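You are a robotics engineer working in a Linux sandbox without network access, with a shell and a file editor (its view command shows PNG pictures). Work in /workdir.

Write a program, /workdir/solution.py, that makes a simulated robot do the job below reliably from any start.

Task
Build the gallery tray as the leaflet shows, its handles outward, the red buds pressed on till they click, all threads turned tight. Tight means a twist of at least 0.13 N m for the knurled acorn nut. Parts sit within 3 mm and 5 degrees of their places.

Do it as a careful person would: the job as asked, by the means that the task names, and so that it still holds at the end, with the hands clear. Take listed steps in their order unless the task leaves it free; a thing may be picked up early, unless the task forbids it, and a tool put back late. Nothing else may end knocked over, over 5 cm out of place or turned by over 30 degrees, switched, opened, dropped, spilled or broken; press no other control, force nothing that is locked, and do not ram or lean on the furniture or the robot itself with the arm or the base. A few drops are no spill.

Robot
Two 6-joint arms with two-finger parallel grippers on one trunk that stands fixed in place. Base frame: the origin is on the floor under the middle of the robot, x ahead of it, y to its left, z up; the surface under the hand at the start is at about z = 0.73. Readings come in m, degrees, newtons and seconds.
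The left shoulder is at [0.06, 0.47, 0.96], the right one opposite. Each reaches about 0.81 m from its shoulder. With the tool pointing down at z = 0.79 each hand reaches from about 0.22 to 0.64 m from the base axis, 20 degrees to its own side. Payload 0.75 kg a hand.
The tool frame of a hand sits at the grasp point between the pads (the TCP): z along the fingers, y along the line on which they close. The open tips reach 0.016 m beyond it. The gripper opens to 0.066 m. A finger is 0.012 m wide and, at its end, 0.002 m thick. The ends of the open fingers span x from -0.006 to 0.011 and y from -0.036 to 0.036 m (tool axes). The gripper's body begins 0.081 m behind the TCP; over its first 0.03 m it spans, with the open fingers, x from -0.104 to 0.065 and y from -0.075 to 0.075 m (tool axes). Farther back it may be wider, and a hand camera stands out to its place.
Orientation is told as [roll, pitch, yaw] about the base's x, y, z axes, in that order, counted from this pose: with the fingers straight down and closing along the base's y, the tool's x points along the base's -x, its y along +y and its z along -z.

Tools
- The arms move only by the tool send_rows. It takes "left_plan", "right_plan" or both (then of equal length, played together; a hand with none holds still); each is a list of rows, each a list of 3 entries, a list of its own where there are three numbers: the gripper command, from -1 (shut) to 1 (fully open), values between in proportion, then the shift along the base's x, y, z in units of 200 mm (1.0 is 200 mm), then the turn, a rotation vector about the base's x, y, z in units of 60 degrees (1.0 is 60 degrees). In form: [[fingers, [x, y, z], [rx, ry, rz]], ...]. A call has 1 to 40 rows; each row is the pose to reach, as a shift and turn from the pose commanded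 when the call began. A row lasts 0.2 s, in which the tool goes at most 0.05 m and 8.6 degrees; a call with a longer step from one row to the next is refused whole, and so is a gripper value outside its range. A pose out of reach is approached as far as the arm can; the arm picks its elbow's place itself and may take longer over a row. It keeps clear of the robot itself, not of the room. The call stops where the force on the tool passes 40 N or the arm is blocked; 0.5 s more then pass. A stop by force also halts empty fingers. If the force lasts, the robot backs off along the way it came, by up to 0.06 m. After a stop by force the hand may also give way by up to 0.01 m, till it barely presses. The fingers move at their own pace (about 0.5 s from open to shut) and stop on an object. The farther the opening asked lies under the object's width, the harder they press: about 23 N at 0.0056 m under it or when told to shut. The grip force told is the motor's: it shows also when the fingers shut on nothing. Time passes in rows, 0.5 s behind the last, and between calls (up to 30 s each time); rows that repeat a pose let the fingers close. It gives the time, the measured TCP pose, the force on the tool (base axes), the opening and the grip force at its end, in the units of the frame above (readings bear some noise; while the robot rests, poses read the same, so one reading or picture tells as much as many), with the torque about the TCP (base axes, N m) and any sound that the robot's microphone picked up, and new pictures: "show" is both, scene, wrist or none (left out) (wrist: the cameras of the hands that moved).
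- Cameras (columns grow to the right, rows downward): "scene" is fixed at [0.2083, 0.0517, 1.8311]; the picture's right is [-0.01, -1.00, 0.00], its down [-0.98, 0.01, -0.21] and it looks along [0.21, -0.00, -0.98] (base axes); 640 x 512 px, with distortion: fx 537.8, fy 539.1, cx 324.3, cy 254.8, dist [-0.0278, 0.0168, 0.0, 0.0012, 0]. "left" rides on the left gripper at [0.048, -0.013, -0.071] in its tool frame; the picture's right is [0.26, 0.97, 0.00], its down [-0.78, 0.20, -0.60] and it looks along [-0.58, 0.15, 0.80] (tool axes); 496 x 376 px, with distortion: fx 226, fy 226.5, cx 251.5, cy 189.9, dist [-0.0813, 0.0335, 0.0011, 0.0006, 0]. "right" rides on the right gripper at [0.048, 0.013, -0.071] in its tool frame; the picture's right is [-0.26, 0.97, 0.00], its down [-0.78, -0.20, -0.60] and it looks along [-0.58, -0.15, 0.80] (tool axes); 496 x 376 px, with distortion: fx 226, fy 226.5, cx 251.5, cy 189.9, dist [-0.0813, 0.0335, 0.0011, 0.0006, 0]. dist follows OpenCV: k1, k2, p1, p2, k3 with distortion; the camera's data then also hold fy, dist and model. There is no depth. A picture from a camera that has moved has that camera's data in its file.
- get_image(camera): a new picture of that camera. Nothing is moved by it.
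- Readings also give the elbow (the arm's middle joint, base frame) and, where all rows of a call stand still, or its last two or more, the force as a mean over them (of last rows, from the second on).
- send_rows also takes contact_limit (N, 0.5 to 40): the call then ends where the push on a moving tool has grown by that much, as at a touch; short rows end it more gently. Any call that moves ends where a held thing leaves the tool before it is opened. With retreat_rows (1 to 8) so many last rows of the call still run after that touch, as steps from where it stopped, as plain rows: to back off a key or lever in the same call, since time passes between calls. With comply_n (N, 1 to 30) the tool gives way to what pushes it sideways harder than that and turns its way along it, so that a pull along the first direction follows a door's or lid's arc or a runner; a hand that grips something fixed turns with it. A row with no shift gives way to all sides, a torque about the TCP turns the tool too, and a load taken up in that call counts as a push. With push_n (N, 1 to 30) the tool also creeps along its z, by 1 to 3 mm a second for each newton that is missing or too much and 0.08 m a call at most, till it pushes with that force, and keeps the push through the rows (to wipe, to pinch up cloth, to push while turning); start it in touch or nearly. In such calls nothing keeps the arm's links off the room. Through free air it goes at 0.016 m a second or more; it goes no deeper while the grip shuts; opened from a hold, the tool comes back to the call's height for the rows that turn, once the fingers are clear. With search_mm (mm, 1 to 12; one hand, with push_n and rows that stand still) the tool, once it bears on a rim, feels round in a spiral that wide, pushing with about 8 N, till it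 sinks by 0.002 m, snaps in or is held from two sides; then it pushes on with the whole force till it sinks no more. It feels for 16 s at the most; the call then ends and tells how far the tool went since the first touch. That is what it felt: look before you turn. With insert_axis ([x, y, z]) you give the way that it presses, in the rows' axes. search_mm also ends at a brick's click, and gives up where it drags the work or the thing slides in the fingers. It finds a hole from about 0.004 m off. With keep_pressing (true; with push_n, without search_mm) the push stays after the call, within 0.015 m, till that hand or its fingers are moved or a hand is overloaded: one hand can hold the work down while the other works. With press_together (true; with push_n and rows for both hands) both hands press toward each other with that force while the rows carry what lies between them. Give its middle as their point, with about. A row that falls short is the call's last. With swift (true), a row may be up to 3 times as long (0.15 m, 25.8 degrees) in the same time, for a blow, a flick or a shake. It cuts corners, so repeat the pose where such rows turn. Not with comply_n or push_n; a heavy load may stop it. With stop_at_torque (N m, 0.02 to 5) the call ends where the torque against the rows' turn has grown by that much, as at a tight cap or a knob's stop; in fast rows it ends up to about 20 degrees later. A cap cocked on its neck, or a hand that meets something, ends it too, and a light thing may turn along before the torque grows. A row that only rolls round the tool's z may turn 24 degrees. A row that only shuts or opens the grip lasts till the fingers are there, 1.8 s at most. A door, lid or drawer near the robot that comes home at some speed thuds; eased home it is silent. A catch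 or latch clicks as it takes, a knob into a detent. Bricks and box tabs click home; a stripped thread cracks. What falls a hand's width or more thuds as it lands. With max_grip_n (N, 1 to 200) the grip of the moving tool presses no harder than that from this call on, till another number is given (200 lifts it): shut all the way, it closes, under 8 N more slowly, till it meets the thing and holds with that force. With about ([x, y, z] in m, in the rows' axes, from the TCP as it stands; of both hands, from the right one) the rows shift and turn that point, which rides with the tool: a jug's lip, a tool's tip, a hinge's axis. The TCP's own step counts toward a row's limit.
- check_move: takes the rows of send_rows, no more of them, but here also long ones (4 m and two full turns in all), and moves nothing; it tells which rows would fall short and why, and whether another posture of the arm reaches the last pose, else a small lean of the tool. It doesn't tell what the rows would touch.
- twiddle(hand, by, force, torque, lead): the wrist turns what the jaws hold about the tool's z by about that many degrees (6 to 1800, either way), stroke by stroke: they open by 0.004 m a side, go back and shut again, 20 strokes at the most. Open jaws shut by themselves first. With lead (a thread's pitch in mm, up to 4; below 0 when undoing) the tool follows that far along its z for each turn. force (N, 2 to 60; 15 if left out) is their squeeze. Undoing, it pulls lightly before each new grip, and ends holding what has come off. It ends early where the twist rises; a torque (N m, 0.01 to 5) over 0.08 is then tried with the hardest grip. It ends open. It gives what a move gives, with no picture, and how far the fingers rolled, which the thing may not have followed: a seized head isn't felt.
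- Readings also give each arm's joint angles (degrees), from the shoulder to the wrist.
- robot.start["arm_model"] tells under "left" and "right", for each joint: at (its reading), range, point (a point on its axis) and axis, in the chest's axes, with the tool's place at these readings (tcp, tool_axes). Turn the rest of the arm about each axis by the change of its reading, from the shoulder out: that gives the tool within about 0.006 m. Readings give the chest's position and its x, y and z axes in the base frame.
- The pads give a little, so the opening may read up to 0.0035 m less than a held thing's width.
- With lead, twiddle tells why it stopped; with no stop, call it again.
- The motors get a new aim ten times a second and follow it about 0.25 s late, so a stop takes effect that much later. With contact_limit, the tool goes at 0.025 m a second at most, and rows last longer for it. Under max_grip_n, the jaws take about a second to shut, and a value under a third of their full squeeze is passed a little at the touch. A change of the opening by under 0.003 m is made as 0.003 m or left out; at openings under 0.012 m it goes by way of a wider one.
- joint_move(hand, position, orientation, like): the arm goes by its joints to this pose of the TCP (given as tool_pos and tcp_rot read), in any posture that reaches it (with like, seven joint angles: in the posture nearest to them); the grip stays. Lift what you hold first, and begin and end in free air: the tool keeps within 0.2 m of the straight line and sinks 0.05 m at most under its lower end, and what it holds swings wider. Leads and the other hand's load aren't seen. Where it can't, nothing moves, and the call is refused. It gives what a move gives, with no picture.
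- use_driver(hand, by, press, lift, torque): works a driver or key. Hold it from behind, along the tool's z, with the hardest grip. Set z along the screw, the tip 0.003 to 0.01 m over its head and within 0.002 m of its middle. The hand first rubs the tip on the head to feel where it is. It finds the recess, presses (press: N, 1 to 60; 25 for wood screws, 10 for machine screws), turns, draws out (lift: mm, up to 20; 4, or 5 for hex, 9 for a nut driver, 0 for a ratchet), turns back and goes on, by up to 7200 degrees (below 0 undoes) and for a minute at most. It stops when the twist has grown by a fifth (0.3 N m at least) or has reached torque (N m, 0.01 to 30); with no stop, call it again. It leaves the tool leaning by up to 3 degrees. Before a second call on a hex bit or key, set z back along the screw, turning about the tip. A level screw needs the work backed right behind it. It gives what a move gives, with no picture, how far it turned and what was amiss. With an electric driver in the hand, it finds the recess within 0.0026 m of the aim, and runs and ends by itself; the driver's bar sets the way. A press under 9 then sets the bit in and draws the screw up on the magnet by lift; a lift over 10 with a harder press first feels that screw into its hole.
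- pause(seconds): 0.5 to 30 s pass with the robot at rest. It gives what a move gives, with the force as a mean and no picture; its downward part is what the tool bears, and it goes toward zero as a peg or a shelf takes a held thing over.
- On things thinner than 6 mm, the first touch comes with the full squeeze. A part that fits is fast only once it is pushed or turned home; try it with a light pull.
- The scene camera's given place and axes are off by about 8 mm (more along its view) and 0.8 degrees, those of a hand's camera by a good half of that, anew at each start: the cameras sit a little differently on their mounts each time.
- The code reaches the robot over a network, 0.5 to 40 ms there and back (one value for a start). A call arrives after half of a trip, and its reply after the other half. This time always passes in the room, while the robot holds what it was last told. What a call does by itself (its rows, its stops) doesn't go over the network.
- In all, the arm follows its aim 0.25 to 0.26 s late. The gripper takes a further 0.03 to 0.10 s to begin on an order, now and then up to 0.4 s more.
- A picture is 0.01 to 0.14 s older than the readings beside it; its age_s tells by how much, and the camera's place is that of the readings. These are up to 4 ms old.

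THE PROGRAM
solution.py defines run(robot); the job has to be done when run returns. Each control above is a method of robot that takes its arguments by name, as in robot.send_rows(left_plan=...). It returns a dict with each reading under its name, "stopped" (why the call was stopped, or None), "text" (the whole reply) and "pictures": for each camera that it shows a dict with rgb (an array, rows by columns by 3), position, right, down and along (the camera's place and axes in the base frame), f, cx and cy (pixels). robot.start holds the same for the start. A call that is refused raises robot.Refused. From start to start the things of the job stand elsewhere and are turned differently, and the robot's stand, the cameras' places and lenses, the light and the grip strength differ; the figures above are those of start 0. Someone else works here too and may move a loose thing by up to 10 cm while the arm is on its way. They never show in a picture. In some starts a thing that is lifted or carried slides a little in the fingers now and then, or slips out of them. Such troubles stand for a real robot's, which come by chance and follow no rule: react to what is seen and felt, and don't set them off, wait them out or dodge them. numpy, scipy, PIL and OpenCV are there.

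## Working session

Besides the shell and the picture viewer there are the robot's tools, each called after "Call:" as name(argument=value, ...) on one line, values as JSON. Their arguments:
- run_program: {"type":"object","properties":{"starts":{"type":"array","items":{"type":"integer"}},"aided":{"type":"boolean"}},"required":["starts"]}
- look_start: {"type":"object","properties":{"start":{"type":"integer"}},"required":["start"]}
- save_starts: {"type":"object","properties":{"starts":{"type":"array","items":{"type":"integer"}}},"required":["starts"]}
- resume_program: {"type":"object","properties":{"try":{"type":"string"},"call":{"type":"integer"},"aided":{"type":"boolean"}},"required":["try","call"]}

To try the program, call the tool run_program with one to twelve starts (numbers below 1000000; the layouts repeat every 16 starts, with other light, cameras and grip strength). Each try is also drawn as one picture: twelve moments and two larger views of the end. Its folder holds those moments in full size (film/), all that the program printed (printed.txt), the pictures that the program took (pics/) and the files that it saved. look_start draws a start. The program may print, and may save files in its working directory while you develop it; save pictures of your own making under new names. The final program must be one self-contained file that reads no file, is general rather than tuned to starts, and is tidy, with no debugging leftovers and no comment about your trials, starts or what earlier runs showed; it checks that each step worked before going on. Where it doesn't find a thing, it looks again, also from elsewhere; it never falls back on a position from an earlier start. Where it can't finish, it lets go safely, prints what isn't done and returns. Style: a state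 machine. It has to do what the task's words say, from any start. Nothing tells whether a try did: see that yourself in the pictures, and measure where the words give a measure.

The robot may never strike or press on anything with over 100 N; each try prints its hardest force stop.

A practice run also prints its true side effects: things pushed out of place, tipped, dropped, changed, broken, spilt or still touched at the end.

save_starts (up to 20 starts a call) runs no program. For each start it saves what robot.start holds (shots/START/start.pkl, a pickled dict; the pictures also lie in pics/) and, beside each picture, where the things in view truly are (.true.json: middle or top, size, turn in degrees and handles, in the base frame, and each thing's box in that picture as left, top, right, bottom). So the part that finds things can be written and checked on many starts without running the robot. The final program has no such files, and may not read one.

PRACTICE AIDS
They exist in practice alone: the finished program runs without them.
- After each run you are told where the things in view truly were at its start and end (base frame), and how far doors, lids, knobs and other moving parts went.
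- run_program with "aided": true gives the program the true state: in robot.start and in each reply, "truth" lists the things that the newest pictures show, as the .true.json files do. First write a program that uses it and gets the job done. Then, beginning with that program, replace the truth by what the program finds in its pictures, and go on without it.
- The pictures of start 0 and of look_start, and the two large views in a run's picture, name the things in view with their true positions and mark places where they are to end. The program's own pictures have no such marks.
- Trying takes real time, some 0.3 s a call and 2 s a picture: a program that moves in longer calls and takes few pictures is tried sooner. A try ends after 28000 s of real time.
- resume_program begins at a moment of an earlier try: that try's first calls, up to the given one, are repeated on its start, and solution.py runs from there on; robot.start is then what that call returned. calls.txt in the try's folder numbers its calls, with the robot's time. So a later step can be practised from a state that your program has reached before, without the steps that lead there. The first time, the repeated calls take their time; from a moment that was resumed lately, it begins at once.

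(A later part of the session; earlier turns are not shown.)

```bash
cd /workdir; cat src/e_arm.py
```

```text
# ---------------------------------------------------------------- the arms

LINKS = np.array([[0, 0, 0], [.0595, 0, .3], [0, 0, .2], [0, 0, .1], [0, 0, .1048], [0, 0, .095]])
LOWEST = np.array([-170, -95, 32, -120, 12, -168]) * DEG
HIGHEST = np.array([170, 67, 165, 120, 120, 168]) * DEG
DOWN = np.diag([-1., 1., -1.])
WIDE_OPEN = .066
WRIST_JUMP = .38 * DEG
YIELDING = np.array([1, 1, 1, 3, 3, 3])
# Points of the gripper (tool axes), each with the least x at which the robot lets it come near its trunk.
GUARDED = np.array([(0, 45, -86, 225), (0, -45, -86, 225), (31, 0, -85, 225), (0, 0, -139, 255), (0, 0, 0, 243)]) * MM


class Setback(Exception):
    """A step didn't work out; the state machine goes on from what it then sees."""


class Stuck(Exception):
    """The job can't be finished."""


def camera_pose(picture):
    left, _, right = np.linalg.svd(np.c_[picture['right'], picture['down'], picture['along']])
    return left @ right, np.array(picture['position'])


class Hand:
    """An arm with its gripper and camera. Poses are true ones: the joints' readings plus the learnt errors."""

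    def __init__(self, robot, world, side):
        self.robot, self.world, self.side, self.sign = robot, world, side, -1 if side == 'left' else 1
        self.shoulder = np.array([.06, -self.sign * .47, .96])
        self.slots, self.errors = world.take_slots(15), np.zeros(15)
        self.lost, self.grip, self.fingers = False, 1., []
        self.held, self.hold, self.caught, self.taken_from = None, 0., False, None
        self.sag, self.unladen, self.laden, self.moves, self.adrift = np.zeros(6), np.zeros(6), False, 0, True
        self.read(robot.start)
        self.aim, self.last_look = self.chain(self.joints)[:2], self.joints
        self.wander = np.array([.6 * MM] * 3 + [.2 * DEG] * 3) ** 2
        world.covariance[self.slots, self.slots] = np.r_[(np.array([1.5, .4, .55, 2.8, 1.8, 2.6]) * DEG) ** 2,
                                                         (np.array([6, 2.5, 2]) * MM) ** 2, self.wander]
        self.joints = self.inverse(DOWN, np.array([.52, -self.sign * .3, .8]))
        world.measure(self.jacobian()[:3], np.diag((np.array([1.5, 2.5, 1.5]) * MM) ** -2), np.zeros(3))
        self.read(robot.start)
        self.camera = Thing(world, 'camera', *camera_pose(robot.start['pictures'][side]), doubt(4, 4, .4, .4), self)
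        self.mount = self.camera.own_R, self.camera.own_p
        self.fingers = [Thing(world, 'finger' + end, *self.pose(), np.zeros((6, 6)), self) for end in '+-']
        world.hands.append(self)
        self.read(robot.start)

    def chain(self, joints):
        """The tool's axes and place by the readings alone, and each joint's axis and place."""
        R, p, axes, places = np.eye(3), self.shoulder, [], []
        for angle, axis, link in zip(joints, 'zyyzyz', LINKS):
            axes.append(R[:, 2] * self.sign if axis == 'z' else R[:, 1])
            places.append(p)
            R = R @ (rot_z(self.sign * angle) if axis == 'z' else rot_y(angle))
            p = p + R @ link
        return R, p, np.array(axes), np.array(places)

    def inverse(self, R, p):
        """The joints' angles for one pose or a stack of them."""
        x, y, z = np.moveaxis(p - (LINKS[4, 2] + LINKS[5, 2]) * R[..., 2] - self.shoulder, -1, 0)
        far, upper, fore = np.sqrt(x * x + y * y + z * z), norm(LINKS[1]), LINKS[2, 2] + LINKS[3, 2]
        swivel, lean = np.arctan2(y, x), np.arctan2(np.hypot(x, y), z)
        first = lean - np.arccos(np.minimum((upper ** 2 + far ** 2 - fore ** 2) / (2 * upper * far), 1))
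        second = lean + np.arccos(np.minimum((fore ** 2 + far ** 2 - upper ** 2) / (2 * fore * far), 1))
        first = first - np.arctan2(LINKS[1, 0], LINKS[1, 2])
        along = np.stack([np.sin(second) * np.cos(swivel), np.sin(second) * np.sin(swivel), np.cos(second)], -1)
        across = np.stack([-np.sin(swivel), np.cos(swivel), 0 * swivel], -1)
        W = np.stack([np.cross(across, along), across, along], -2) @ R
        twist, roll = np.arctan2(W[..., 1, 2], W[..., 0, 2]), np.arctan2(W[..., 2, 1], -W[..., 2, 0])
        return np.stack([self.sign * swivel, first, second - first, self.sign * twist,
                         np.arccos(np.clip(W[..., 2, 2], -1, 1)), self.sign * roll], -1)

    def solve(self, R, p, near=None):
        """The readings at which the tool truly has this pose."""
        joints = self.inverse(turn(-self.errors[12:]) @ R, p - self.errors[6:9] - self.errors[9:12]) - self.errors[:6]
        middle = 0 if near is None else near[5]
        joints[..., 5] = (joints[..., 5] - middle + np.pi) % (2 * np.pi) - np.pi + middle
        return joints

    def room_from_trunk(self, joints):
        """For a stack of readings, how far the gripper stays from where the robot won't let it go."""
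        R, p = np.eye(3), self.shoulder
        for angles, axis, link in zip(joints.T, 'zyyzyz', LINKS):
            R = R @ Rotation.from_rotvec(np.outer(angles, (0, 0, self.sign) if axis == 'z' else (0, 1, 0))).as_matrix()
            p = p + R @ link
        x, _, z = (p[:, None] + GUARDED[:, :3] @ R.transpose(0, 2, 1)).T
        return (x.T + .55 * np.maximum(z.T - .866, 0) - GUARDED[:, 3]).min(1)

    def effort(self, R, p, start=None):
        """The cost of poses: for joints near their limits, for nearness to the trunk and for the way from start."""
        joints = self.solve(R, p)
        ease = np.array(np.minimum(joints - LOWEST, HIGHEST - joints).min(-1) / (14 * DEG))
        near = (ease > 0) & (p[..., 0] + .14 * np.minimum(-R[..., 0, 2], 0) < .32)
        if near.any():
            ease[near] = np.minimum(ease[near], self.room_from_trunk(joints[near]) / (15 * MM))
        way = 0 if start is None else .12 * abs(joints - start).max(-1)
        return np.where(ease > 0, .5 * np.maximum(1 - ease, 0) + way, np.inf)

    def pose(self):
        R, p = self.chain(self.joints + self.errors[:6])[:2]
        return turn(self.errors[12:]) @ R, p + self.errors[6:9] + self.errors[9:12]

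    @property
    def R(self):
        return self.pose()[0]

    @property
    def p(self):
        return self.pose()[1]

    def jacobian(self):
        _, p, axes, places = self.chain(self.joints + self.errors[:6])
        J = np.zeros((6, len(self.world.covariance)))
        J[:, self.slots] = np.c_[np.r_[np.cross(axes, p - places).T, axes.T], np.eye(6)[:, :3], np.eye(6)]
        return J

    def correct(self, change):
        self.errors += change

    def forget_posture(self, kept):
        """Lets the part of the error that goes with posture and load fade."""
        slots, covariance = self.slots[9:], self.world.covariance
        self.errors[9:] *= kept
        covariance[slots] *= kept
        covariance[:, slots] *= kept
        covariance[slots, slots] += (1 - kept ** 2) * self.wander

    def stand_at(self, joints, opening):
        moved = norm((joints - self.last_look) * [1, 1, 1, .6, .6, .25])
        self.forget_posture(np.exp(-(moved / .45) ** 2 - moved / 2))
        self.last_look = joints
        self.set_readings(joints, opening)

    def set_readings(self, joints, opening):
        self.joints, self.opening = joints, opening
        for finger_, end in zip(self.fingers, (1, -1)):
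            finger_.own_p = np.array([0, end * opening / 2, 0])

    def read(self, reply):
        name = self.side + '_'
        R = Rotation.from_euler('xyz', reply[name + 'tcp_rot'], degrees=True).as_matrix() @ DOWN
        self.set_readings(np.delete(reply[name + 'joint angles'], 2) * DEG, reply[name + 'opening'])
        self.sharpen(R, np.array(reply[name + 'tool_pos']))
        self.twist = -(reply[name + 'wrist_torque'] @ R[:, 2])

    def read_camera(self, picture):
        R, p = camera_pose(picture)
        R = R @ self.mount[0].T
        self.sharpen(R, p - R @ self.mount[1])

    def sharpen(self, R, p):
        """Refines the joints' angles by the tool's pose, which is told more finely."""
        rough_R, rough_p, axes, places = self.chain(self.joints)
        J = np.r_[np.cross(axes, rough_p - places).T / (.1 * MM), axes.T / (.06 * DEG), np.eye(6) / (.08 * DEG)]
        miss = np.r_[(p - rough_p) / (.1 * MM), turn_of(R @ rough_R.T) / (.06 * DEG), [0] * 6]
        self.joints = self.joints + np.linalg.lstsq(J, miss, rcond=None)[0]

    def send(self, rows, aim, **options):
        try:
            reply = self.robot.send_rows(**{self.side + '_plan': rows}, **options)
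        except self.robot.Refused as refusal:
            raise Setback(f'a move was refused: {refusal}')
        self.read(reply)
        self.aim = aim
        if reply['stopped']:
            self.aim, self.adrift = self.chain(self.joints)[:2], True
            if 'stop_at_torque' not in options or 'left the tool' in reply['stopped']:
                raise Setback(reply['stopped'])
        return reply

    def command(self, R, p):
        """Moves by the joints, after which the commanded pose is known; rows only add to it, and a stop upsets it."""
        angles = Rotation.from_matrix(R @ DOWN).as_euler('xyz', degrees=True)
        posture = np.insert(self.inverse(R, p) / DEG, 2, 0)
        try:
            reply = self.robot.joint_move(hand=self.side, position=p.tolist(), orientation=angles.tolist(),
                                          like=posture.tolist())
        except self.robot.Refused:
            return
        self.read(reply)
        self.aim, self.adrift = (self.chain(self.joints)[:2], True) if reply['stopped'] else ((R, p), False)
        if not self.laden:
            self.sag, self.moves = np.zeros(6), 1

    def slackness(self, joints):
        """How far each joint comes to rest past its aim under its load, and the play that its friction leaves it."""
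        _, p, axes, places = self.chain(joints)
        elbow, wrist, tool = ((np.cross(UP, point - places) * axes).sum(1) for point in (places[2], places[4], p))
        levers = .35 * elbow * (np.arange(6) == 1) + .35 * wrist + .3 * tool
        return self.sag + 3 * DEG * levers, np.array([.33, .2 + 1.4 * abs(levers[1]), .45, .1, .08, .33]) * DEG

    def follow(self, path, touching):
        """Plays a path of joint readings, each joint led by its sag and play; learns the sag unless touching."""
        sag, play = self.slackness(self.joints)
        lead = self.inverse(*self.aim) + sag - self.joints
        lead = np.clip(((lead + np.pi) % (2 * np.pi) - np.pi) / play, -1, 1)
        aims, last = [], len(path) - 1
        for index in range(last):
            ahead = path[min(index + 3, last)] - path[max(min(index, last - 3), 0)]
            lead = np.where(abs(ahead) > np.array([.03, .04, .05, .08, .06, .1]) * DEG, np.sign(ahead), lead / 2)
            sag, play = self.slackness(path[index + 1])
            aims.append(path[index + 1] - sag + lead * play)
        poses, told = [self.chain(joints)[:2] for joints in aims], ''
        while poses:
            (R0, p0), rows = self.aim, []
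            R, p = R0, p0
            while poses and len(rows) < 40 and (not rows or norm(rows[-1][2]) < 2.7):
                step, (R, p) = (R, p), poses[0]
                part = min(1, .048 / max(norm(p - step[1]), 1e-9), 8.4 * DEG / max(norm(turn_of(R @ step[0].T)), 1e-9))
                if part < 1:
                    R, p = turn(turn_of(R @ step[0].T) * part) @ step[0], step[1] + (p - step[1]) * part
                else:
                    poses.pop(0)
                rows.append([self.grip, ((p - p0) / .2).tolist(), (turn_of(R @ R0.T) / (60 * DEG)).tolist()])
            told += self.send(rows, (R, p))['text']
        if not touching and not self.adrift:
            self.learn_sag(self.joints - aims[-1] - sag, lead, play)
        return told

    def learn_sag(self, excess, lead, play):
        """Takes in how far the joints rest off their aims; too much means that the commanded pose isn't as thought."""
        led, most = abs(lead) == 1, (4 if self.laden else 1.2) * DEG
        change = excess + np.where(led, lead * play, -np.clip(excess, -1.2 * play - .1 * DEG, 1.2 * play + .1 * DEG))
        if self.moves > 5 and not self.laden and abs((self.sag + change) * [1, 1, 1, .5, 1, .5]).max() > .7 * DEG:
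            self.adrift = True
            return
        self.moves += 1
        if abs(change).max() < 1.3 * most:
            self.sag = np.clip(self.sag + change / np.where(led, min(self.moves, 3), 1), -most, most)

    def change_load(self, laden):
        """Has the sag learnt anew: a heavy part was taken up or put down."""
        if laden != self.laden:
            self.sag, self.unladen = self.sag if laden else self.unladen, self.sag
        self.laden, self.moves = laden, int(not laden)

    def leg(self, start, R, p, pace, straight=True):
        """The joint readings, row by row, from start to a pose; pace is in m a row."""
        goal = self.solve(R, p, start if straight and norm(turn_of(self.chain(start)[0] @ R.T)) < .3 else None)
        if min((goal - LOWEST).min(), (HIGHEST - goal).min()) < -9 * DEG:
            raise Setback('a pose is out of reach')
        first, last = self.chain(start)[1], self.chain(goal)[1]

        def between(part):
            joints = start + (goal - start) * part
            turned, curved = self.chain(joints)[:2]
            direct = first + (last - first) * part
            place = direct if straight else np.r_[curved[:2], direct[2]]
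            found = self.inverse(turned, place)
            found[5] += 2 * np.pi * np.round((joints[5] - found[5]) / (2 * np.pi))
            return found if found[4] > 6 * DEG and abs(found - joints).max() < .5 else joints

        probes = [self.chain(between(part))[:2] for part in np.linspace(0, 1, 9)]
        length = 8 * max(norm(b[1] - a[1]) for a, b in zip(probes, probes[1:]))
        angle = 8 * max(norm(turn_of(b[0] @ a[0].T)) for a, b in zip(probes, probes[1:]))
        rows = max(length / pace, angle / (min(pace / .03, 1) ** .5 * 7 * DEG))
        if rows < 1 and length < 6 * MM:
            return [between(.7), goal]
        count = int(np.ceil(rows)) + 2
        speeds = np.minimum(np.minimum(np.arange(1, count + 1) / 1.6, np.arange(count, 0, -1) ** 1.5 / 4), 1)
        return [between(part) for part in np.cumsum(speeds) / speeds.sum()]

    def go(self, *legs, touching=False):
        """Runs through legs (R, p, pace[, straight]); returns what the robot told."""
        path = [self.joints]
        for leg in legs:
            path += self.leg(path[-1], *leg)
        told = self.follow(np.array(path), touching)
        if self.adrift and not touching:
            self.command(*self.aim)
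        if not touching and norm(self.p - legs[-1][1]) > (.045 if self.laden else .025):
            raise Setback('the arm fell short of its aim')
        return told

    def settle(self, R, p, tolerance, tries=3):
        for _ in range(tries):
            if norm((p - self.p) * [1, 1, .5]) < tolerance and norm(turn_of(R @ self.R.T)) < tolerance / .06:
                return
            self.go((R, p, .02))

    def levers(self, points):
        """How points that ride on the tool move with each joint (points x 3 x 6)."""
        _, _, axes, places = self.chain(self.joints + self.errors[:6])
        return np.cross(axes, points[:, None] - places - self.errors[6:9]).transpose(0, 2, 1)

    def line_up(self, own, targets, tolerance):
        """Brings points (tool axes) to where the shoulder alone lowers them on to their targets.

        Elbow and forearm stick and jump, so only the swivel and the wrist make the correction.
        """
        for attempt in range(5):
            points = self.p + own @ self.R.T
            J, miss = self.levers(points), targets - points
            J = np.r_[J[:, :2].reshape(-1, 6), 3 * J[:, 2].mean(0)[None], .03 * np.eye(6)[5:]]
            miss = np.r_[miss[:, :2].ravel(), 3 * miss[:, 2].mean(), 0]

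            def fitted(free, pitch=0.):
                change = pitch * np.eye(6)[4]
                change[free] = np.linalg.lstsq(J[:, free], miss - J @ change, rcond=None)[0]
                return np.linalg.norm((miss - J @ change)[:-2].reshape(-1, 2), axis=1).max(), change

            pitch = fitted([0, 1, 4, 5])[1][4]
            pitch = np.sign(pitch) * np.clip(abs(pitch), WRIST_JUMP, 1.5 * DEG)
            left, change = min(fitted([0, 1, 5]), fitted([0, 1, 5], pitch), key=lambda f: f[0] + .05 * abs(f[1][4]))
            if fitted([1])[0] < max(tolerance, left + .25 * MM) + .15 * MM * attempt:
                return
            change[1] = 0
            self.follow(self.joints + np.outer([0, .6, 1], change), False)

    def sink(self, height, firmly=False):
        """Lowers the tool to a height by the shoulder alone; firmly makes up once for what it falls short."""
        told, beyond = '', 0
        for _ in range(1 + firmly):
            drop = self.p[2] - height
            if drop > .7 * MM:
                beyond += drop * bool(told)
                parts = np.r_[np.linspace(0, 1, int(drop / (3 * MM)) + 2), 1]
                angle = (drop + beyond) / -self.levers(self.p[None])[0, 2, 1]
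                told += ' ' + self.follow(self.joints + np.outer(parts * angle, np.eye(6)[1]), True)
        return told

    def pushing(self, depth):
        """The change of the joints' aims that presses straight down, as if to go deeper by so much."""
        lever = self.levers(self.p[None])[0, 2]
        return -depth * YIELDING * lever / (lever @ (YIELDING * lever))

    def press(self, depth, pace=3 * MM):
        """Presses on what the tool touches; returns what the robot told."""
        parts = np.r_[np.linspace(0, 1, int(depth / pace) + 2), 1]
        return self.follow(self.joints + np.outer(parts, self.pushing(depth)), True)

    def relax(self):
        """Takes back the push on whatever the tool is touching."""
        self.follow(np.array([self.joints] * 2), True)

    def wiggle(self, R, p, radius, depth, yaw=0.):
        """Pressing down, feels round p at the present height in a growing spiral; turns to and fro by up to yaw."""
        path, push, p = [self.joints], self.pushing(depth), np.r_[p[:2], self.p[2]]
        for row in range(1, 25):
            part, angle = min(row / 18, 1), row * 2 * np.pi / 9
            turned = rot_z(yaw * part * np.sin(.6 * angle)) @ R
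            path.append(self.solve(turned, p + radius * part * level(angle), path[0]) + push)
        self.follow(np.array(path + [self.solve(R, p, path[0]) + push] * 2), True)

    def set_grip(self, width):
        """Opens to this width, or shuts with None, in the rows that follow."""
        self.grip = -1. if width is None else float(np.clip(2 * width / WIDE_OPEN - 1, -1, 1))

    def work_fingers(self, width):
        self.set_grip(width)
        self.send([[self.grip, [0, 0, 0], [0, 0, 0]]], self.aim)

    def roll(self, angle, step=23.8 * DEG, **options):
        """Turns the tool about its own axis: clockwise, seen from behind, for an angle above 0."""
        R, p = self.aim
        angles = np.linspace(0, angle, int(np.ceil(abs(angle) / step)) + 1)[1:]
        rows = [[self.grip, [0, 0, 0], (R[:, 2] * a / (60 * DEG)).tolist()] for a in angles]
        return self.send(rows, (R @ rot_z(angle), p), **options)
```

```bash
cd /workdir; cat src/g_work.py
```

```text
# ---------------------------------------------------------------- handling

DROOP_PER_MM = 5.6
CARRYING_PACE = {'frame': .012, 'plate': .02, 'rail': .024}


class Worker:
    """What the hands do: look, fetch, put down, drag and mount. The left hand builds; the right one helps."""

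    def __init__(self, robot):
        self.robot, self.world, self.segmenter = robot, World(), Segmenter()
        self.left, self.right = (Hand(robot, self.world, side) for side in ('left', 'right'))
        self.planner = Planner(self.world, self.left)
        self.views, self.parked, self.patches, self.unseen, self.subject = [], set(), None, None, None

    @property
    def frame(self):
        frames = self.world.known('frame')
        if not frames:
            raise Setback('the frame is not where it was')
        return frames[0]

    def take_view(self, hand):
        picture = self.robot.get_image(camera=hand.side)['pictures'][hand.side]
        hand.read_camera(picture)
        return View(hand, picture, self.segmenter(picture['rgb']))

    def take_in(self, view):
        fits = self.world.observe(view)
        near = np.linalg.norm(self.patches - view.eye, axis=1) < .31
        self.unseen &= ~(near & view.shows(self.patches, 15) & (view.label_at(view.project(self.patches)) != FINGER))
        self.views = self.views[-7:] + [view]
        return fits

    def look(self, hand, *watchers):
        """Takes in a picture of each hand; what the first one holds may have slid since the last."""
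        if hand.held:
            self.check_hold(hand)
            self.loosen_hold(hand, .3, (.5, .4, .15) if hand.held.kind in DROOP else (.4, 1, .4))
        return [self.take_in(self.take_view(each)) for each in (hand, *watchers)][0]

    def loosen_hold(self, hand, shift, turns):
        hand.held.loosen(doubt_about(hand.R, hand.held.p - hand.p - hand.R @ TIP, (shift, shift / 3, shift), turns))

    def check_hold(self, hand):
        if hand.opening < max(hand.hold - 5.5 * MM, .4 * hand.hold):
            raise Setback(f'the {hand.held.kind} slipped out of the fingers')

    def look_from(self, hand, pose):
        self.use(hand)
        if not hand.held:
            hand.set_grip(WIDE_OPEN)
        self.travel(hand, *pose)
        return self.look(hand)

    def survey(self):
        """Looks over the table with both hands, and learns the arms' errors from what they see."""
        views = []
        for hand in self.world.hands:
            hand.command(DOWN, np.array([.33, .04 - hand.sign * .3, .98]))
        for hand in (self.right, self.left):
            self.use(hand)
            hand.set_grip(WIDE_OPEN)
            for x, y, z, yaw, pitch in ((.45, .1, .96, -25, 18), (.32, .06, .92, -20, 0), (.43, .22, .93, 5, 0),
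                                        (.5, .24, .93, -80, 0), (.33, .36, .93, -5, 0), (.47, .36, .95, 65, 8)):
                R = rot_z(-hand.sign * yaw * DEG) @ rot_y(-pitch * DEG) @ DOWN
                hand.go((R, np.array([x, -hand.sign * y + .04, z]), .04, False))
                views.append(self.take_view(hand))
        with self.world.looking_back():
            if not self.world.calibrate(views):
                raise Setback('the mat is nowhere to be seen')
            self.patches = self.planner.mat_grid(*(BOARD + [.08, .06]), .025)
            self.unseen = np.ones(len(self.patches), bool)
            for view in views:
                self.take_in(view)

    def search(self, found, near, sight=-UP):
        """Looks at one unseen patch of the table after another, from near on, till found() holds."""
        while self.unseen.any() and not found():
            open_ = self.patches[self.unseen]
            first = open_[np.linalg.norm(open_ - near, axis=1).argmin()]
            target = open_[np.linalg.norm(open_ - first, axis=1) < .09].mean(0)
            self.unseen &= np.linalg.norm(self.patches - first, axis=1) > .03
            for hand in sorted(self.world.hands, key=lambda h: norm(h.shoulder - target) + .1 * (h in self.parked)):
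                pose = self.planner.viewpoint(hand, target, .23, self.skyline(), sight)
                if pose:
                    self.look_from(hand, pose)
                    with self.world.looking_back():
                        self.world.locate_missing(self.views)
                    break
        return found()

    def find(self, kind):
        """The loose parts of a kind; if none is known, the table is searched, twice over and from two sides."""
        for sight in (-UP, unit(np.array([-.4, .3, -1]))):
            if not self.world.loose(kind):
                self.unseen[:], self.views = True, []
                self.search(lambda: bool(self.world.loose(kind)), self.world.last_seen.get(kind, self.world.mat.p), sight)
        if not self.world.loose(kind):
            raise Stuck(f'no loose {kind} is to be found')
        return self.world.loose(kind)

    def skyline(self):
        """The height above which things can be carried."""
        tops = [t.cloud()[:, 2].max() for t in self.world.things if t.parent not in self.world.hands]
        return max(tops + [MAT_TOP + (.035 if self.world.known('frame') else .08)]) + .018

    def cruising_height(self, hand, R):
        """The tool's height for passing over everything; a handle that is held by its end may swing down."""
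        own = gripper_corners(WIDE_OPEN)
        if hand.held:
            own = np.r_[own, CLOUDS[hand.held.kind] @ hand.held.own_R.T + hand.held.own_p]
        depth = -(own @ R[2]).min()
        if hand.held and hand.held.kind == 'handle' and norm(hand.held.own_p - TIP) > .025:
            depth = .1
        return self.skyline() + depth + .01 * hand.laden

    def close_to(self, hand, R, p, distance, angle):
        return norm((p - hand.p)[:2]) < distance and norm(turn_of(R @ hand.R.T)) < angle * DEG

    def travel(self, hand, R, p):
        """Goes up, over everything and down to a pose."""
        pace, legs = CARRYING_PACE.get(hand.held and hand.held.kind, .04), []
        if not self.close_to(hand, R, p, .022, 22):
            high = max(self.cruising_height(hand, hand.R), self.cruising_height(hand, R))
            for _ in range(2 * (pace < .04)):
                if hand.p[2] < high - 8 * MM:
                    hand.go((hand.R, np.r_[hand.p[:2], high], .5 * pace))
            if hand.p[2] < high - 3 * MM:
                legs.append((hand.R, np.r_[hand.p[:2], high], .75 * pace))
            legs.append((R, np.r_[p[:2], max(high, p[2])], pace, False))
        if not legs or legs[-1][1][2] > p[2]:
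            legs.append((R, p, .65 * pace))
        hand.go(*legs)

    def park(self, hand):
        if hand not in self.parked:
            self.travel(hand, DOWN, np.array([.31, .04 - hand.sign * .42, .95]))
            self.parked.add(hand)

    def use(self, hand):
        self.park(self.left if hand is self.right else self.right)
        self.parked.discard(hand)

    def post_watcher(self):
        """Sets the right hand where it sees the frame slantwise, clear of the left one and of what that holds."""
        R, p = self.frame.pose()
        sweep = np.concatenate([p + footprint('plate') @ R.T + z * UP for z in (.08, .12, .16, .2)])
        sweep = np.r_[sweep, sweep[-len(sweep) // 2:] - [.13, 0, -.05], BODY_FACE @ self.left.R.T + self.left.p]
        for distance in (.26, .3, .35, .4, .46):
            pose = self.planner.viewpoint(self.right, p + .06 * UP, distance, self.skyline(),
                                          unit(np.array([.35, .7, -.55])), sweep)
            if pose:
                self.right.set_grip(WIDE_OPEN)
                self.travel(self.right, *pose)
                self.parked.discard(self.right)
                return [self.right]
        return []

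    def look_again(self, thing, count):
        """Doubts what is known of a thing and looks at it, from another side for each count; returns its fit."""
        (thing.parent or thing).loosen(doubt(2, 2, 8, 8) if thing.kind in RADIUS else doubt(3, 3, 2, 1.5))
        for hand in sorted(self.world.hands, key=lambda h: norm(h.shoulder - thing.p) + .2 * (h in self.parked)):
            pose = self.planner.viewpoint(hand, thing.middle, .18, self.skyline(), unit(level(2 * count) / 3 - UP))
            if pose:
                return self.look_from(hand, pose).get(thing)
        return None

    def grasp(self, thing, hands, grips, goals):
        """Goes to a thing, looks at it from close by and shuts the fingers on it; returns thing, hand and grip."""
        looked, misfits = None, 0
        for _ in range(7):
            self.subject, plan = thing, self.planner.best_pick(thing, hands, grips(thing), goals(thing))
            if not plan:
                self.look_again(thing, thing.failures)
                raise Setback(f'there is no way to take the {thing.kind}')
            _, hand, grip = plan
            cloud = thing.cloud()
            top = cloud[np.linalg.norm((cloud - grip.pad)[:, :2], axis=1) < .045, 2].max()
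            above = grip.p + UP * max(.025, top + .012 - (grip.p + grip.R @ TIP)[2])
            hand.set_grip(grip.width)
            if hand is looked and self.close_to(hand, grip.R, above, 7 * MM, 17):
                break
            self.use(hand)
            self.travel(hand, grip.R, above)
            fit = self.look(hand).get(thing)
            looked, root = hand, thing.parent or thing
            if not root.lost and not (fit and fit.taken):
                misfits += 1
                fit = self.look_again(thing, misfits)
                if misfits > 2 or misfits > 1 and not (fit and fit.taken):
                    self.world.forget(root)
                looked = None
            if root.lost:
                near = [t for t in self.world.loose(thing.kind) if norm(t.p - thing.p) < .04]
                if not near:
                    raise Setback(f'the {thing.kind} is not where it was')
                thing, looked = near[0], looked if misfits < 2 else hand
        else:
            raise Setback(f'the {thing.kind} cannot be made out')
        hand.settle(grip.R, np.r_[above[:2], min(above[2], hand.p[2])], 2 * MM, 1)
        hand.go((grip.R, grip.p + 5 * MM * UP, .012))
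        hand.settle(grip.R, grip.p + 5 * MM * UP, 3 * MM, 1)
        hand.line_up(((grip.pad - grip.p) @ grip.R)[None], grip.pad[None], (.7 if thing.kind == 'nut' else 1.1) * MM)
        height = grip.p[2] - 1.5 * MM * (thing.kind == 'plate')
        hand.sink(height, firmly=True)
        if hand.p[2] > height + 1.2 * MM:
            hand.relax()
        hand.work_fingers(None)
        hand.hold = grip.hold
        if not max(grip.hold - 4.5 * MM, .45 * grip.hold) < hand.opening < grip.hold + 3.5 * MM:
            thing.loosen(doubt(3, 1, 5, 10) if thing.kind in RADIUS else doubt(3, 1, .5, 2))
            hand.work_fingers(grip.width)
            raise Setback(f'the fingers did not close on the {thing.kind}')
        return thing, hand, grip

    def pick(self, thing, hands, mounting, goals):
        """Takes a thing and lifts it; returns the hand that holds it."""
        thing, hand, grip = self.grasp(thing, hands, lambda t: self.planner.grips(t, mounting), goals)
        R, p = hand.pose()
        squared = swing(grip.closing, R[:, 1])
        pad = grip.pad - R[:, 1] * ((grip.pad - p) @ R[:, 1])
        pose = squared @ thing.R, pad + squared @ (thing.p - grip.pad)
        hand.held, hand.taken_from = thing, thing.pose()
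        turns = (1, 3, 3) if thing.kind in RADIUS else (4 if thing.kind == 'plate' else 2.5, 2, 1)

        def hold(degrees):
            own_R, own_p = drooped(*pose, pad, degrees)
            own_R, own_p, lever = R.T @ own_R, (own_p - p) @ R, (own_p - pad) @ R
            spread = doubt_about(hand.R, hand.R @ lever, (.9, .25, .9), turns)
            thing.put(hand.R @ own_R, hand.p + hand.R @ own_p, spread, hand)

        expected = np.mean(DROOP.get(thing.kind, 0))
        hold(expected)
        if thing.kind in DROOP:
            hand.change_load(True)
            relief = turn(unit(np.cross(UP, pose[1] - pad)) * -expected * DEG)
            R, p = relief @ R, pad + relief @ (p - pad)
            nearer = self.planner.haul(hand, pose[1]) * (thing.kind == 'frame')
            if nearer.any():
                hand.go((R, p + .02 * UP, .006), (R, p + nearer + .032 * UP, .005), touching=True)
                self.loosen_hold(hand, .5, (2, 2, 6))
            hand.go((R, p + nearer + .05 * UP, .006))
            if thing.kind == 'plate':
                hold(np.clip((hand.opening / MM - 2.3) * DROOP_PER_MM, 0, 26))
            self.look(hand)
        return hand

    def let_go(self, hand, spare, rise):
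        """Opens the fingers by spare, leaves the thing where it is and rises; returns the thing."""
        thing, hand.held = hand.held, None
        if thing:
            thing.put(*thing.pose(), doubt(1.5, 1.5, 4, 4) if thing.kind in RADIUS else doubt(2, 2.5, 1.5, 1))
        hand.work_fingers(min(hand.opening + spare, WIDE_OPEN))
        if thing and thing.kind in DROOP:
            hand.change_load(False)
        hand.go((hand.R, hand.p + rise * UP, .015))
        return thing

    def place_for(self, hand, preference):
        """The tool's pose, the held thing's and the fingers' spare opening for putting it down; None if nowhere."""
        thing, obstacles = hand.held, self.planner.obstacles(hand.held)
        back = Goals(hand.taken_from[:1], hand.taken_from[1:], [0], spare=6 * MM)
        for goals in (self.planner.free_places(thing, preference), back):
            _, R, p, index = self.planner.best_goal(hand, thing.own_R, thing.own_p, hand.opening, goals, hand.joints,
                                                    obstacles)
            if R is not None:
                return R, p, goals.Rs[index], goals.ps[index], goals.spare
        return None

    def put_down(self, hand, preference):
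        thing, place = hand.held, None
        for attempt in range(4):
            place = self.place_for(hand, preference) or place
            if not place:
                raise Setback(f'there is no place for the {thing.kind}')
            R, p, resting_R, resting_p, spare = place
            if attempt and self.close_to(hand, R, p, .022, 22):
                break
            self.travel(hand, R, p + UP * (.04 if thing.kind in DROOP else .022))
            self.look(hand)
        hand.settle(R, np.r_[p[:2], hand.p[2]], 3 * MM, 1)
        hand.go((R, p + 4 * MM * UP, .01))
        hand.go((R, p - UP * {'frame': 12, 'plate': 7, 'rail': 5}.get(thing.kind, 2) * MM, .003), touching=True)
        self.check_hold(hand)
        middle = thing.middle
        self.let_go(hand, spare, .06 if thing.kind == 'frame' else .035)
        if thing.kind in RADIUS and abs(resting_R[2, 2]) > .8:
            thing.put(np.eye(3), np.r_[middle[:2], self.world.floor_at(middle)], doubt(2.5, .5, 2, 2))
        else:
            thing.put(resting_R, np.r_[thing.p[:2], resting_p[2]], doubt(3, 1, 3, 3))
            self.look(hand)

    def transfer(self, things, preference):
        """Moves the one of these things that is moved most easily to a better place, standing up if it can be."""
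        def goals(thing):
            return self.planner.free_places(thing, preference)

        plans = [(self.planner.best_pick(t, self.world.hands, self.planner.grips(t, False), goals(t)), t) for t in things]
        thing = min(plans, key=lambda entry: (entry[0][0] if entry[0] else 50) + entry[1].failures)[1]
        self.put_down(self.pick(thing, self.world.hands, False, goals), preference)

    def drag(self, plate, R, p):
        """Draws the frame, by the rim of the plate on it, to this pose."""
        frame, shift = self.frame, (p - self.frame.p) * [1, 1, 0]
        pinch = max(PINCHES['plate'], key=lambda entry: unit(plate.R @ (np.array(entry[0]) * [1, 1, 0])) @ shift)
        _, hand, _ = self.grasp(plate, [self.left], lambda t: self.planner.large_grips(t, [pinch], (0, 15)),
                                lambda t: None)
        turned = swing(frame.R[:, 0], R[:, 0] * np.sign(R[:, 0] @ frame.R[:, 0]))
        tool, start = turned @ hand.R, hand.p + 1.5 * MM * UP
        way = (p + turned @ (start - frame.p) - start) * [1, 1, 0]
        out = unit(turned @ plate.R @ (np.array(pinch[0]) * [1, 1, 0]))
        for part in (.4, .7, 1) if norm(way) > .08 else (1,):
            before = hand.p
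            hand.go((tool, start + way - (1 - part) * out * (way @ out), .012), touching=True)
            origin = frame.p + (hand.p - before) * [1, 1, 0]
            frame.put(frame.R, origin, doubt_about(np.eye(3), origin - hand.p, (2, 2, .5), (.3, .3, 4)))
            self.look(hand)
            if hand.opening < 1 * MM or frame.lost:
                break
        hand.relax()
        self.let_go(hand, 10 * MM, .06)
        frame.loosen(doubt(2, .3, .2, 1.5))
        self.inspect(frame.p, 2)

    def inspect(self, target, count):
        """Looks down on a place on the tray from several sides."""
        for angle in (-100, 20, 140)[:count]:
            pose = self.planner.viewpoint(self.left, target + .03 * UP, .22, self.skyline(),
                                          unit(.4 * level(angle * DEG) - UP))
            if pose:
                self.look_from(self.left, pose)

    def mount(self, seats):
        """Brings the part in the left hand over the studs of one of these seats and down on to it."""
        hand, thing, goals = self.left, self.left.held, self.planner.seat_goals(self.frame, seats)
        _, R, _, index = self.planner.best_goal(hand, thing.own_R, thing.own_p, hand.opening, goals, hand.joints,
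                                                self.planner.obstacles(thing))
        if R is None:
            raise Setback(f'the {thing.kind} cannot be brought to its seat')
        fitting = Fitting(self, goals.seats[index], self.frame.R.T @ goals.Rs[index])
        if not fitting.engage():
            fitting.seat.failures += 1
            raise Setback(f'the {thing.kind} does not go on')
        hand.caught = True
        return fitting

    def attach(self, thing, seat):
        """From now on the thing rides on the frame."""
        frame = self.frame
        R = max((frame.R @ R for R in seat.turns), key=lambda R: R[:, 0] @ thing.R[:, 0])
        spread = doubt(.4, .3, *(1, 1) if thing.kind in RADIUS else (.1, .4 if thing.kind == 'handle' else .15))
        if thing.kind in LARGE:
            frame.loosen(doubt(norm((frame.p + frame.R @ seat.p - thing.p)[:2]) / MM, 0, 0, .3))
        thing.put(R, frame.p + frame.R @ seat.p, spread, frame)
        seat.part = thing

    def seated(self, thing, seat):
        """Whether a large part is seen to lie on its seat."""
        holes = (seat.holes @ thing.R.T + thing.p - self.frame.p) @ self.frame.R
        return any((abs(holes - seat.holes @ R.T - seat.p) < np.array([6, 6, 5]) * MM).all() for R in seat.turns)

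    def free_hands(self):
        """After a setback: puts down what is held, or lets go of it where it is, and rises."""
        for hand in self.world.hands:
            if hand in self.parked:
                continue
            thing = hand.held
            try:
                if thing and not hand.caught:
                    self.check_hold(hand)
                    hand.go((hand.R, np.r_[hand.p[:2], max(hand.p[2], self.cruising_height(hand, hand.R))], .012))
                    if thing.kind in RADIUS and not self.world.known('frame'):
                        self.find('frame')
                    self.put_down(hand, self.planner.handy(thing.kind))
            except Setback:
                self.lower(hand)
            hand.caught = False
            self.let_go(hand, 7 * MM, np.clip(.9 - hand.p[2], .005, .07))

    def lower(self, hand):
        """Brings what the hand still holds down to whatever lies under it; what has fallen is forgotten."""
        thing = hand.held
        if not thing:
            return
        try:
            self.check_hold(hand)
        except Setback:
            self.world.forget(thing)
            hand.held = None
            if thing.kind in DROOP:
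                hand.change_load(False)
            return
        cloud, (R, p) = thing.cloud(), hand.pose()
        drop = (cloud[:, 2] - self.world.floor_at(cloud)).min()
        for depth in np.linspace(0, drop, int(max(drop, 0) / .01) + 2)[1:] if drop > 0 else ():
            hand.go((R, p - depth * UP, .006), touching=True)
            if hand.p[2] - p[2] + depth > 6 * MM:
                break


class Fitting:
    """The left hand with a part over its seat. turn is the part's turn there, or the tool's with a round part."""

    def __init__(self, worker, seat, turn_):
        self.worker, self.hand, self.thing, self.seat, self.turn = worker, worker.left, worker.left.held, seat, turn_
        self.watchers, self.round = [], seat.kind in RADIUS

    def aim(self, gap):
        """The tool's pose with the part's underside this far (mm) above the studs' tops."""
        R, p = self.worker.frame.pose()
        tool = R @ self.turn if self.round else R @ self.turn @ self.thing.own_R.T
        if self.seat.kind in ('baluster', 'rosette'):
            axis = tool @ self.thing.own_R[:, 2]
            tool = turn(.7 * turn_of(swing(axis, R[:, 2] * np.sign(axis[2])))) @ tool
        return tool, p + R @ [*self.seat.p[:2], self.seat.top + gap * MM] - tool @ self.thing.own_p

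    def tops(self):
        """The ends of the studs, one for each of the part's holes."""
        R, p = self.worker.frame.pose()
        studs = self.seat.holes @ self.turn.T + self.seat.p
        return p + np.c_[studs[:, :2], np.where(abs(studs[:, 0]) < .01, .0756, .078)] @ R.T

    def gaps(self):
        """For each hole how far (mm) it lies above the end of its stud."""
        return (self.seat.holes @ self.thing.R.T + self.thing.p - self.tops())[:, 2] / MM

    def look(self):
        self.worker.look(self.hand, *self.watchers)

    def centre(self, gap, tolerance, beside=0):
        """Hovers this far (mm) above the studs, where the shoulder will bring the holes down on them, or beside."""
        R, p = self.aim(gap)
        self.hand.go((R, p + beside, .008))
        self.hand.settle(R, p + beside, 3 * MM, 2)
        self.hand.line_up(self.seat.holes @ self.thing.own_R.T + self.thing.own_p, self.tops() + beside, tolerance * MM)

    def sink(self, gap):
        return self.hand.sink(self.aim(gap)[1][2])

    def engage(self):
        """Gets the part's holes over the studs' ends; returns whether it did."""
        for attempt in range(4):
            self.worker.travel(self.hand, *self.aim(28))
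            if self.thing.kind in DROOP and not self.watchers:
                self.watchers = self.worker.post_watcher()
            self.look()
            for gap in (12,) if self.round else (20, 12, 7):
                self.hand.go((*self.aim(gap), .01))
                self.look()
            if self.round and abs(self.thing.own_R[2, 2]) < np.cos(12 * DEG):
                raise Setback(f'the {self.thing.kind} has turned in the fingers')
            if (self.feel_in if self.seat.kind in ('nut', 'bud') else self.slip_on)(attempt):
                return True
            self.hand.go((self.hand.R, self.hand.p + .012 * UP, .008), touching=True)
            self.worker.loosen_hold(self.hand, .8, (2, 2, .5))
            self.worker.frame.loosen(doubt(.5, 0, 0, .2))
        return False

    def slip_on(self, attempt):
        """Lowers a part that the studs pass through."""
        depth = -7 if self.round else -9
        self.centre(4 if self.round else 5, .5 if self.round else .7)
        self.sink(depth)
        for wiggled in (False, True):
            if wiggled:
                self.hand.wiggle(*self.aim(0), (2.6 + .5 * attempt) * MM, 7 * MM, 0 if self.round else .9 * DEG)
            if not self.round:
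                self.worker.loosen_hold(self.hand, .5, (2, 1, .3))
                self.look()
            if self.gaps().max() < (-3.8 if self.round else -2.5):
                return True
        return False

    def height(self):
        return self.hand.chain(self.hand.joints)[1][2] / MM

    def feel_in(self, attempt):
        """Lowers a cap: it is on when it sinks deeper than where it bore on the stud's end beside its hole."""
        self.centre(4, 1, self.aim(0)[0][:, 1] * 3.5 * MM * (-1) ** attempt)
        self.sink(-5)
        bearing, self.top = self.height(), self.gaps()[0]
        self.centre(self.top + 3.5, .4)
        self.sink(self.top - 6)
        if self.height() > bearing - 1.2:
            self.hand.wiggle(*self.aim(0), (2.2 + .4 * attempt) * MM, 5 * MM)
        return self.height() < bearing - 1.2

    def push_home(self):
        """Slides the part down the studs to its seat."""
        depth = (self.seat.p[2] - self.seat.top) / MM
        for gap in np.r_[np.linspace(self.gaps().mean(), depth + 4, 2 + int(-depth / 18))[1:], depth - 2.5]:
            self.hand.go((*self.aim(gap), .007), touching=True)
            if self.gaps().min() > gap + 5.5:
                self.hand.wiggle(*self.aim(gap), 1.8 * MM, 7 * MM)
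                if self.gaps().min() > gap + 7:
                    break
```

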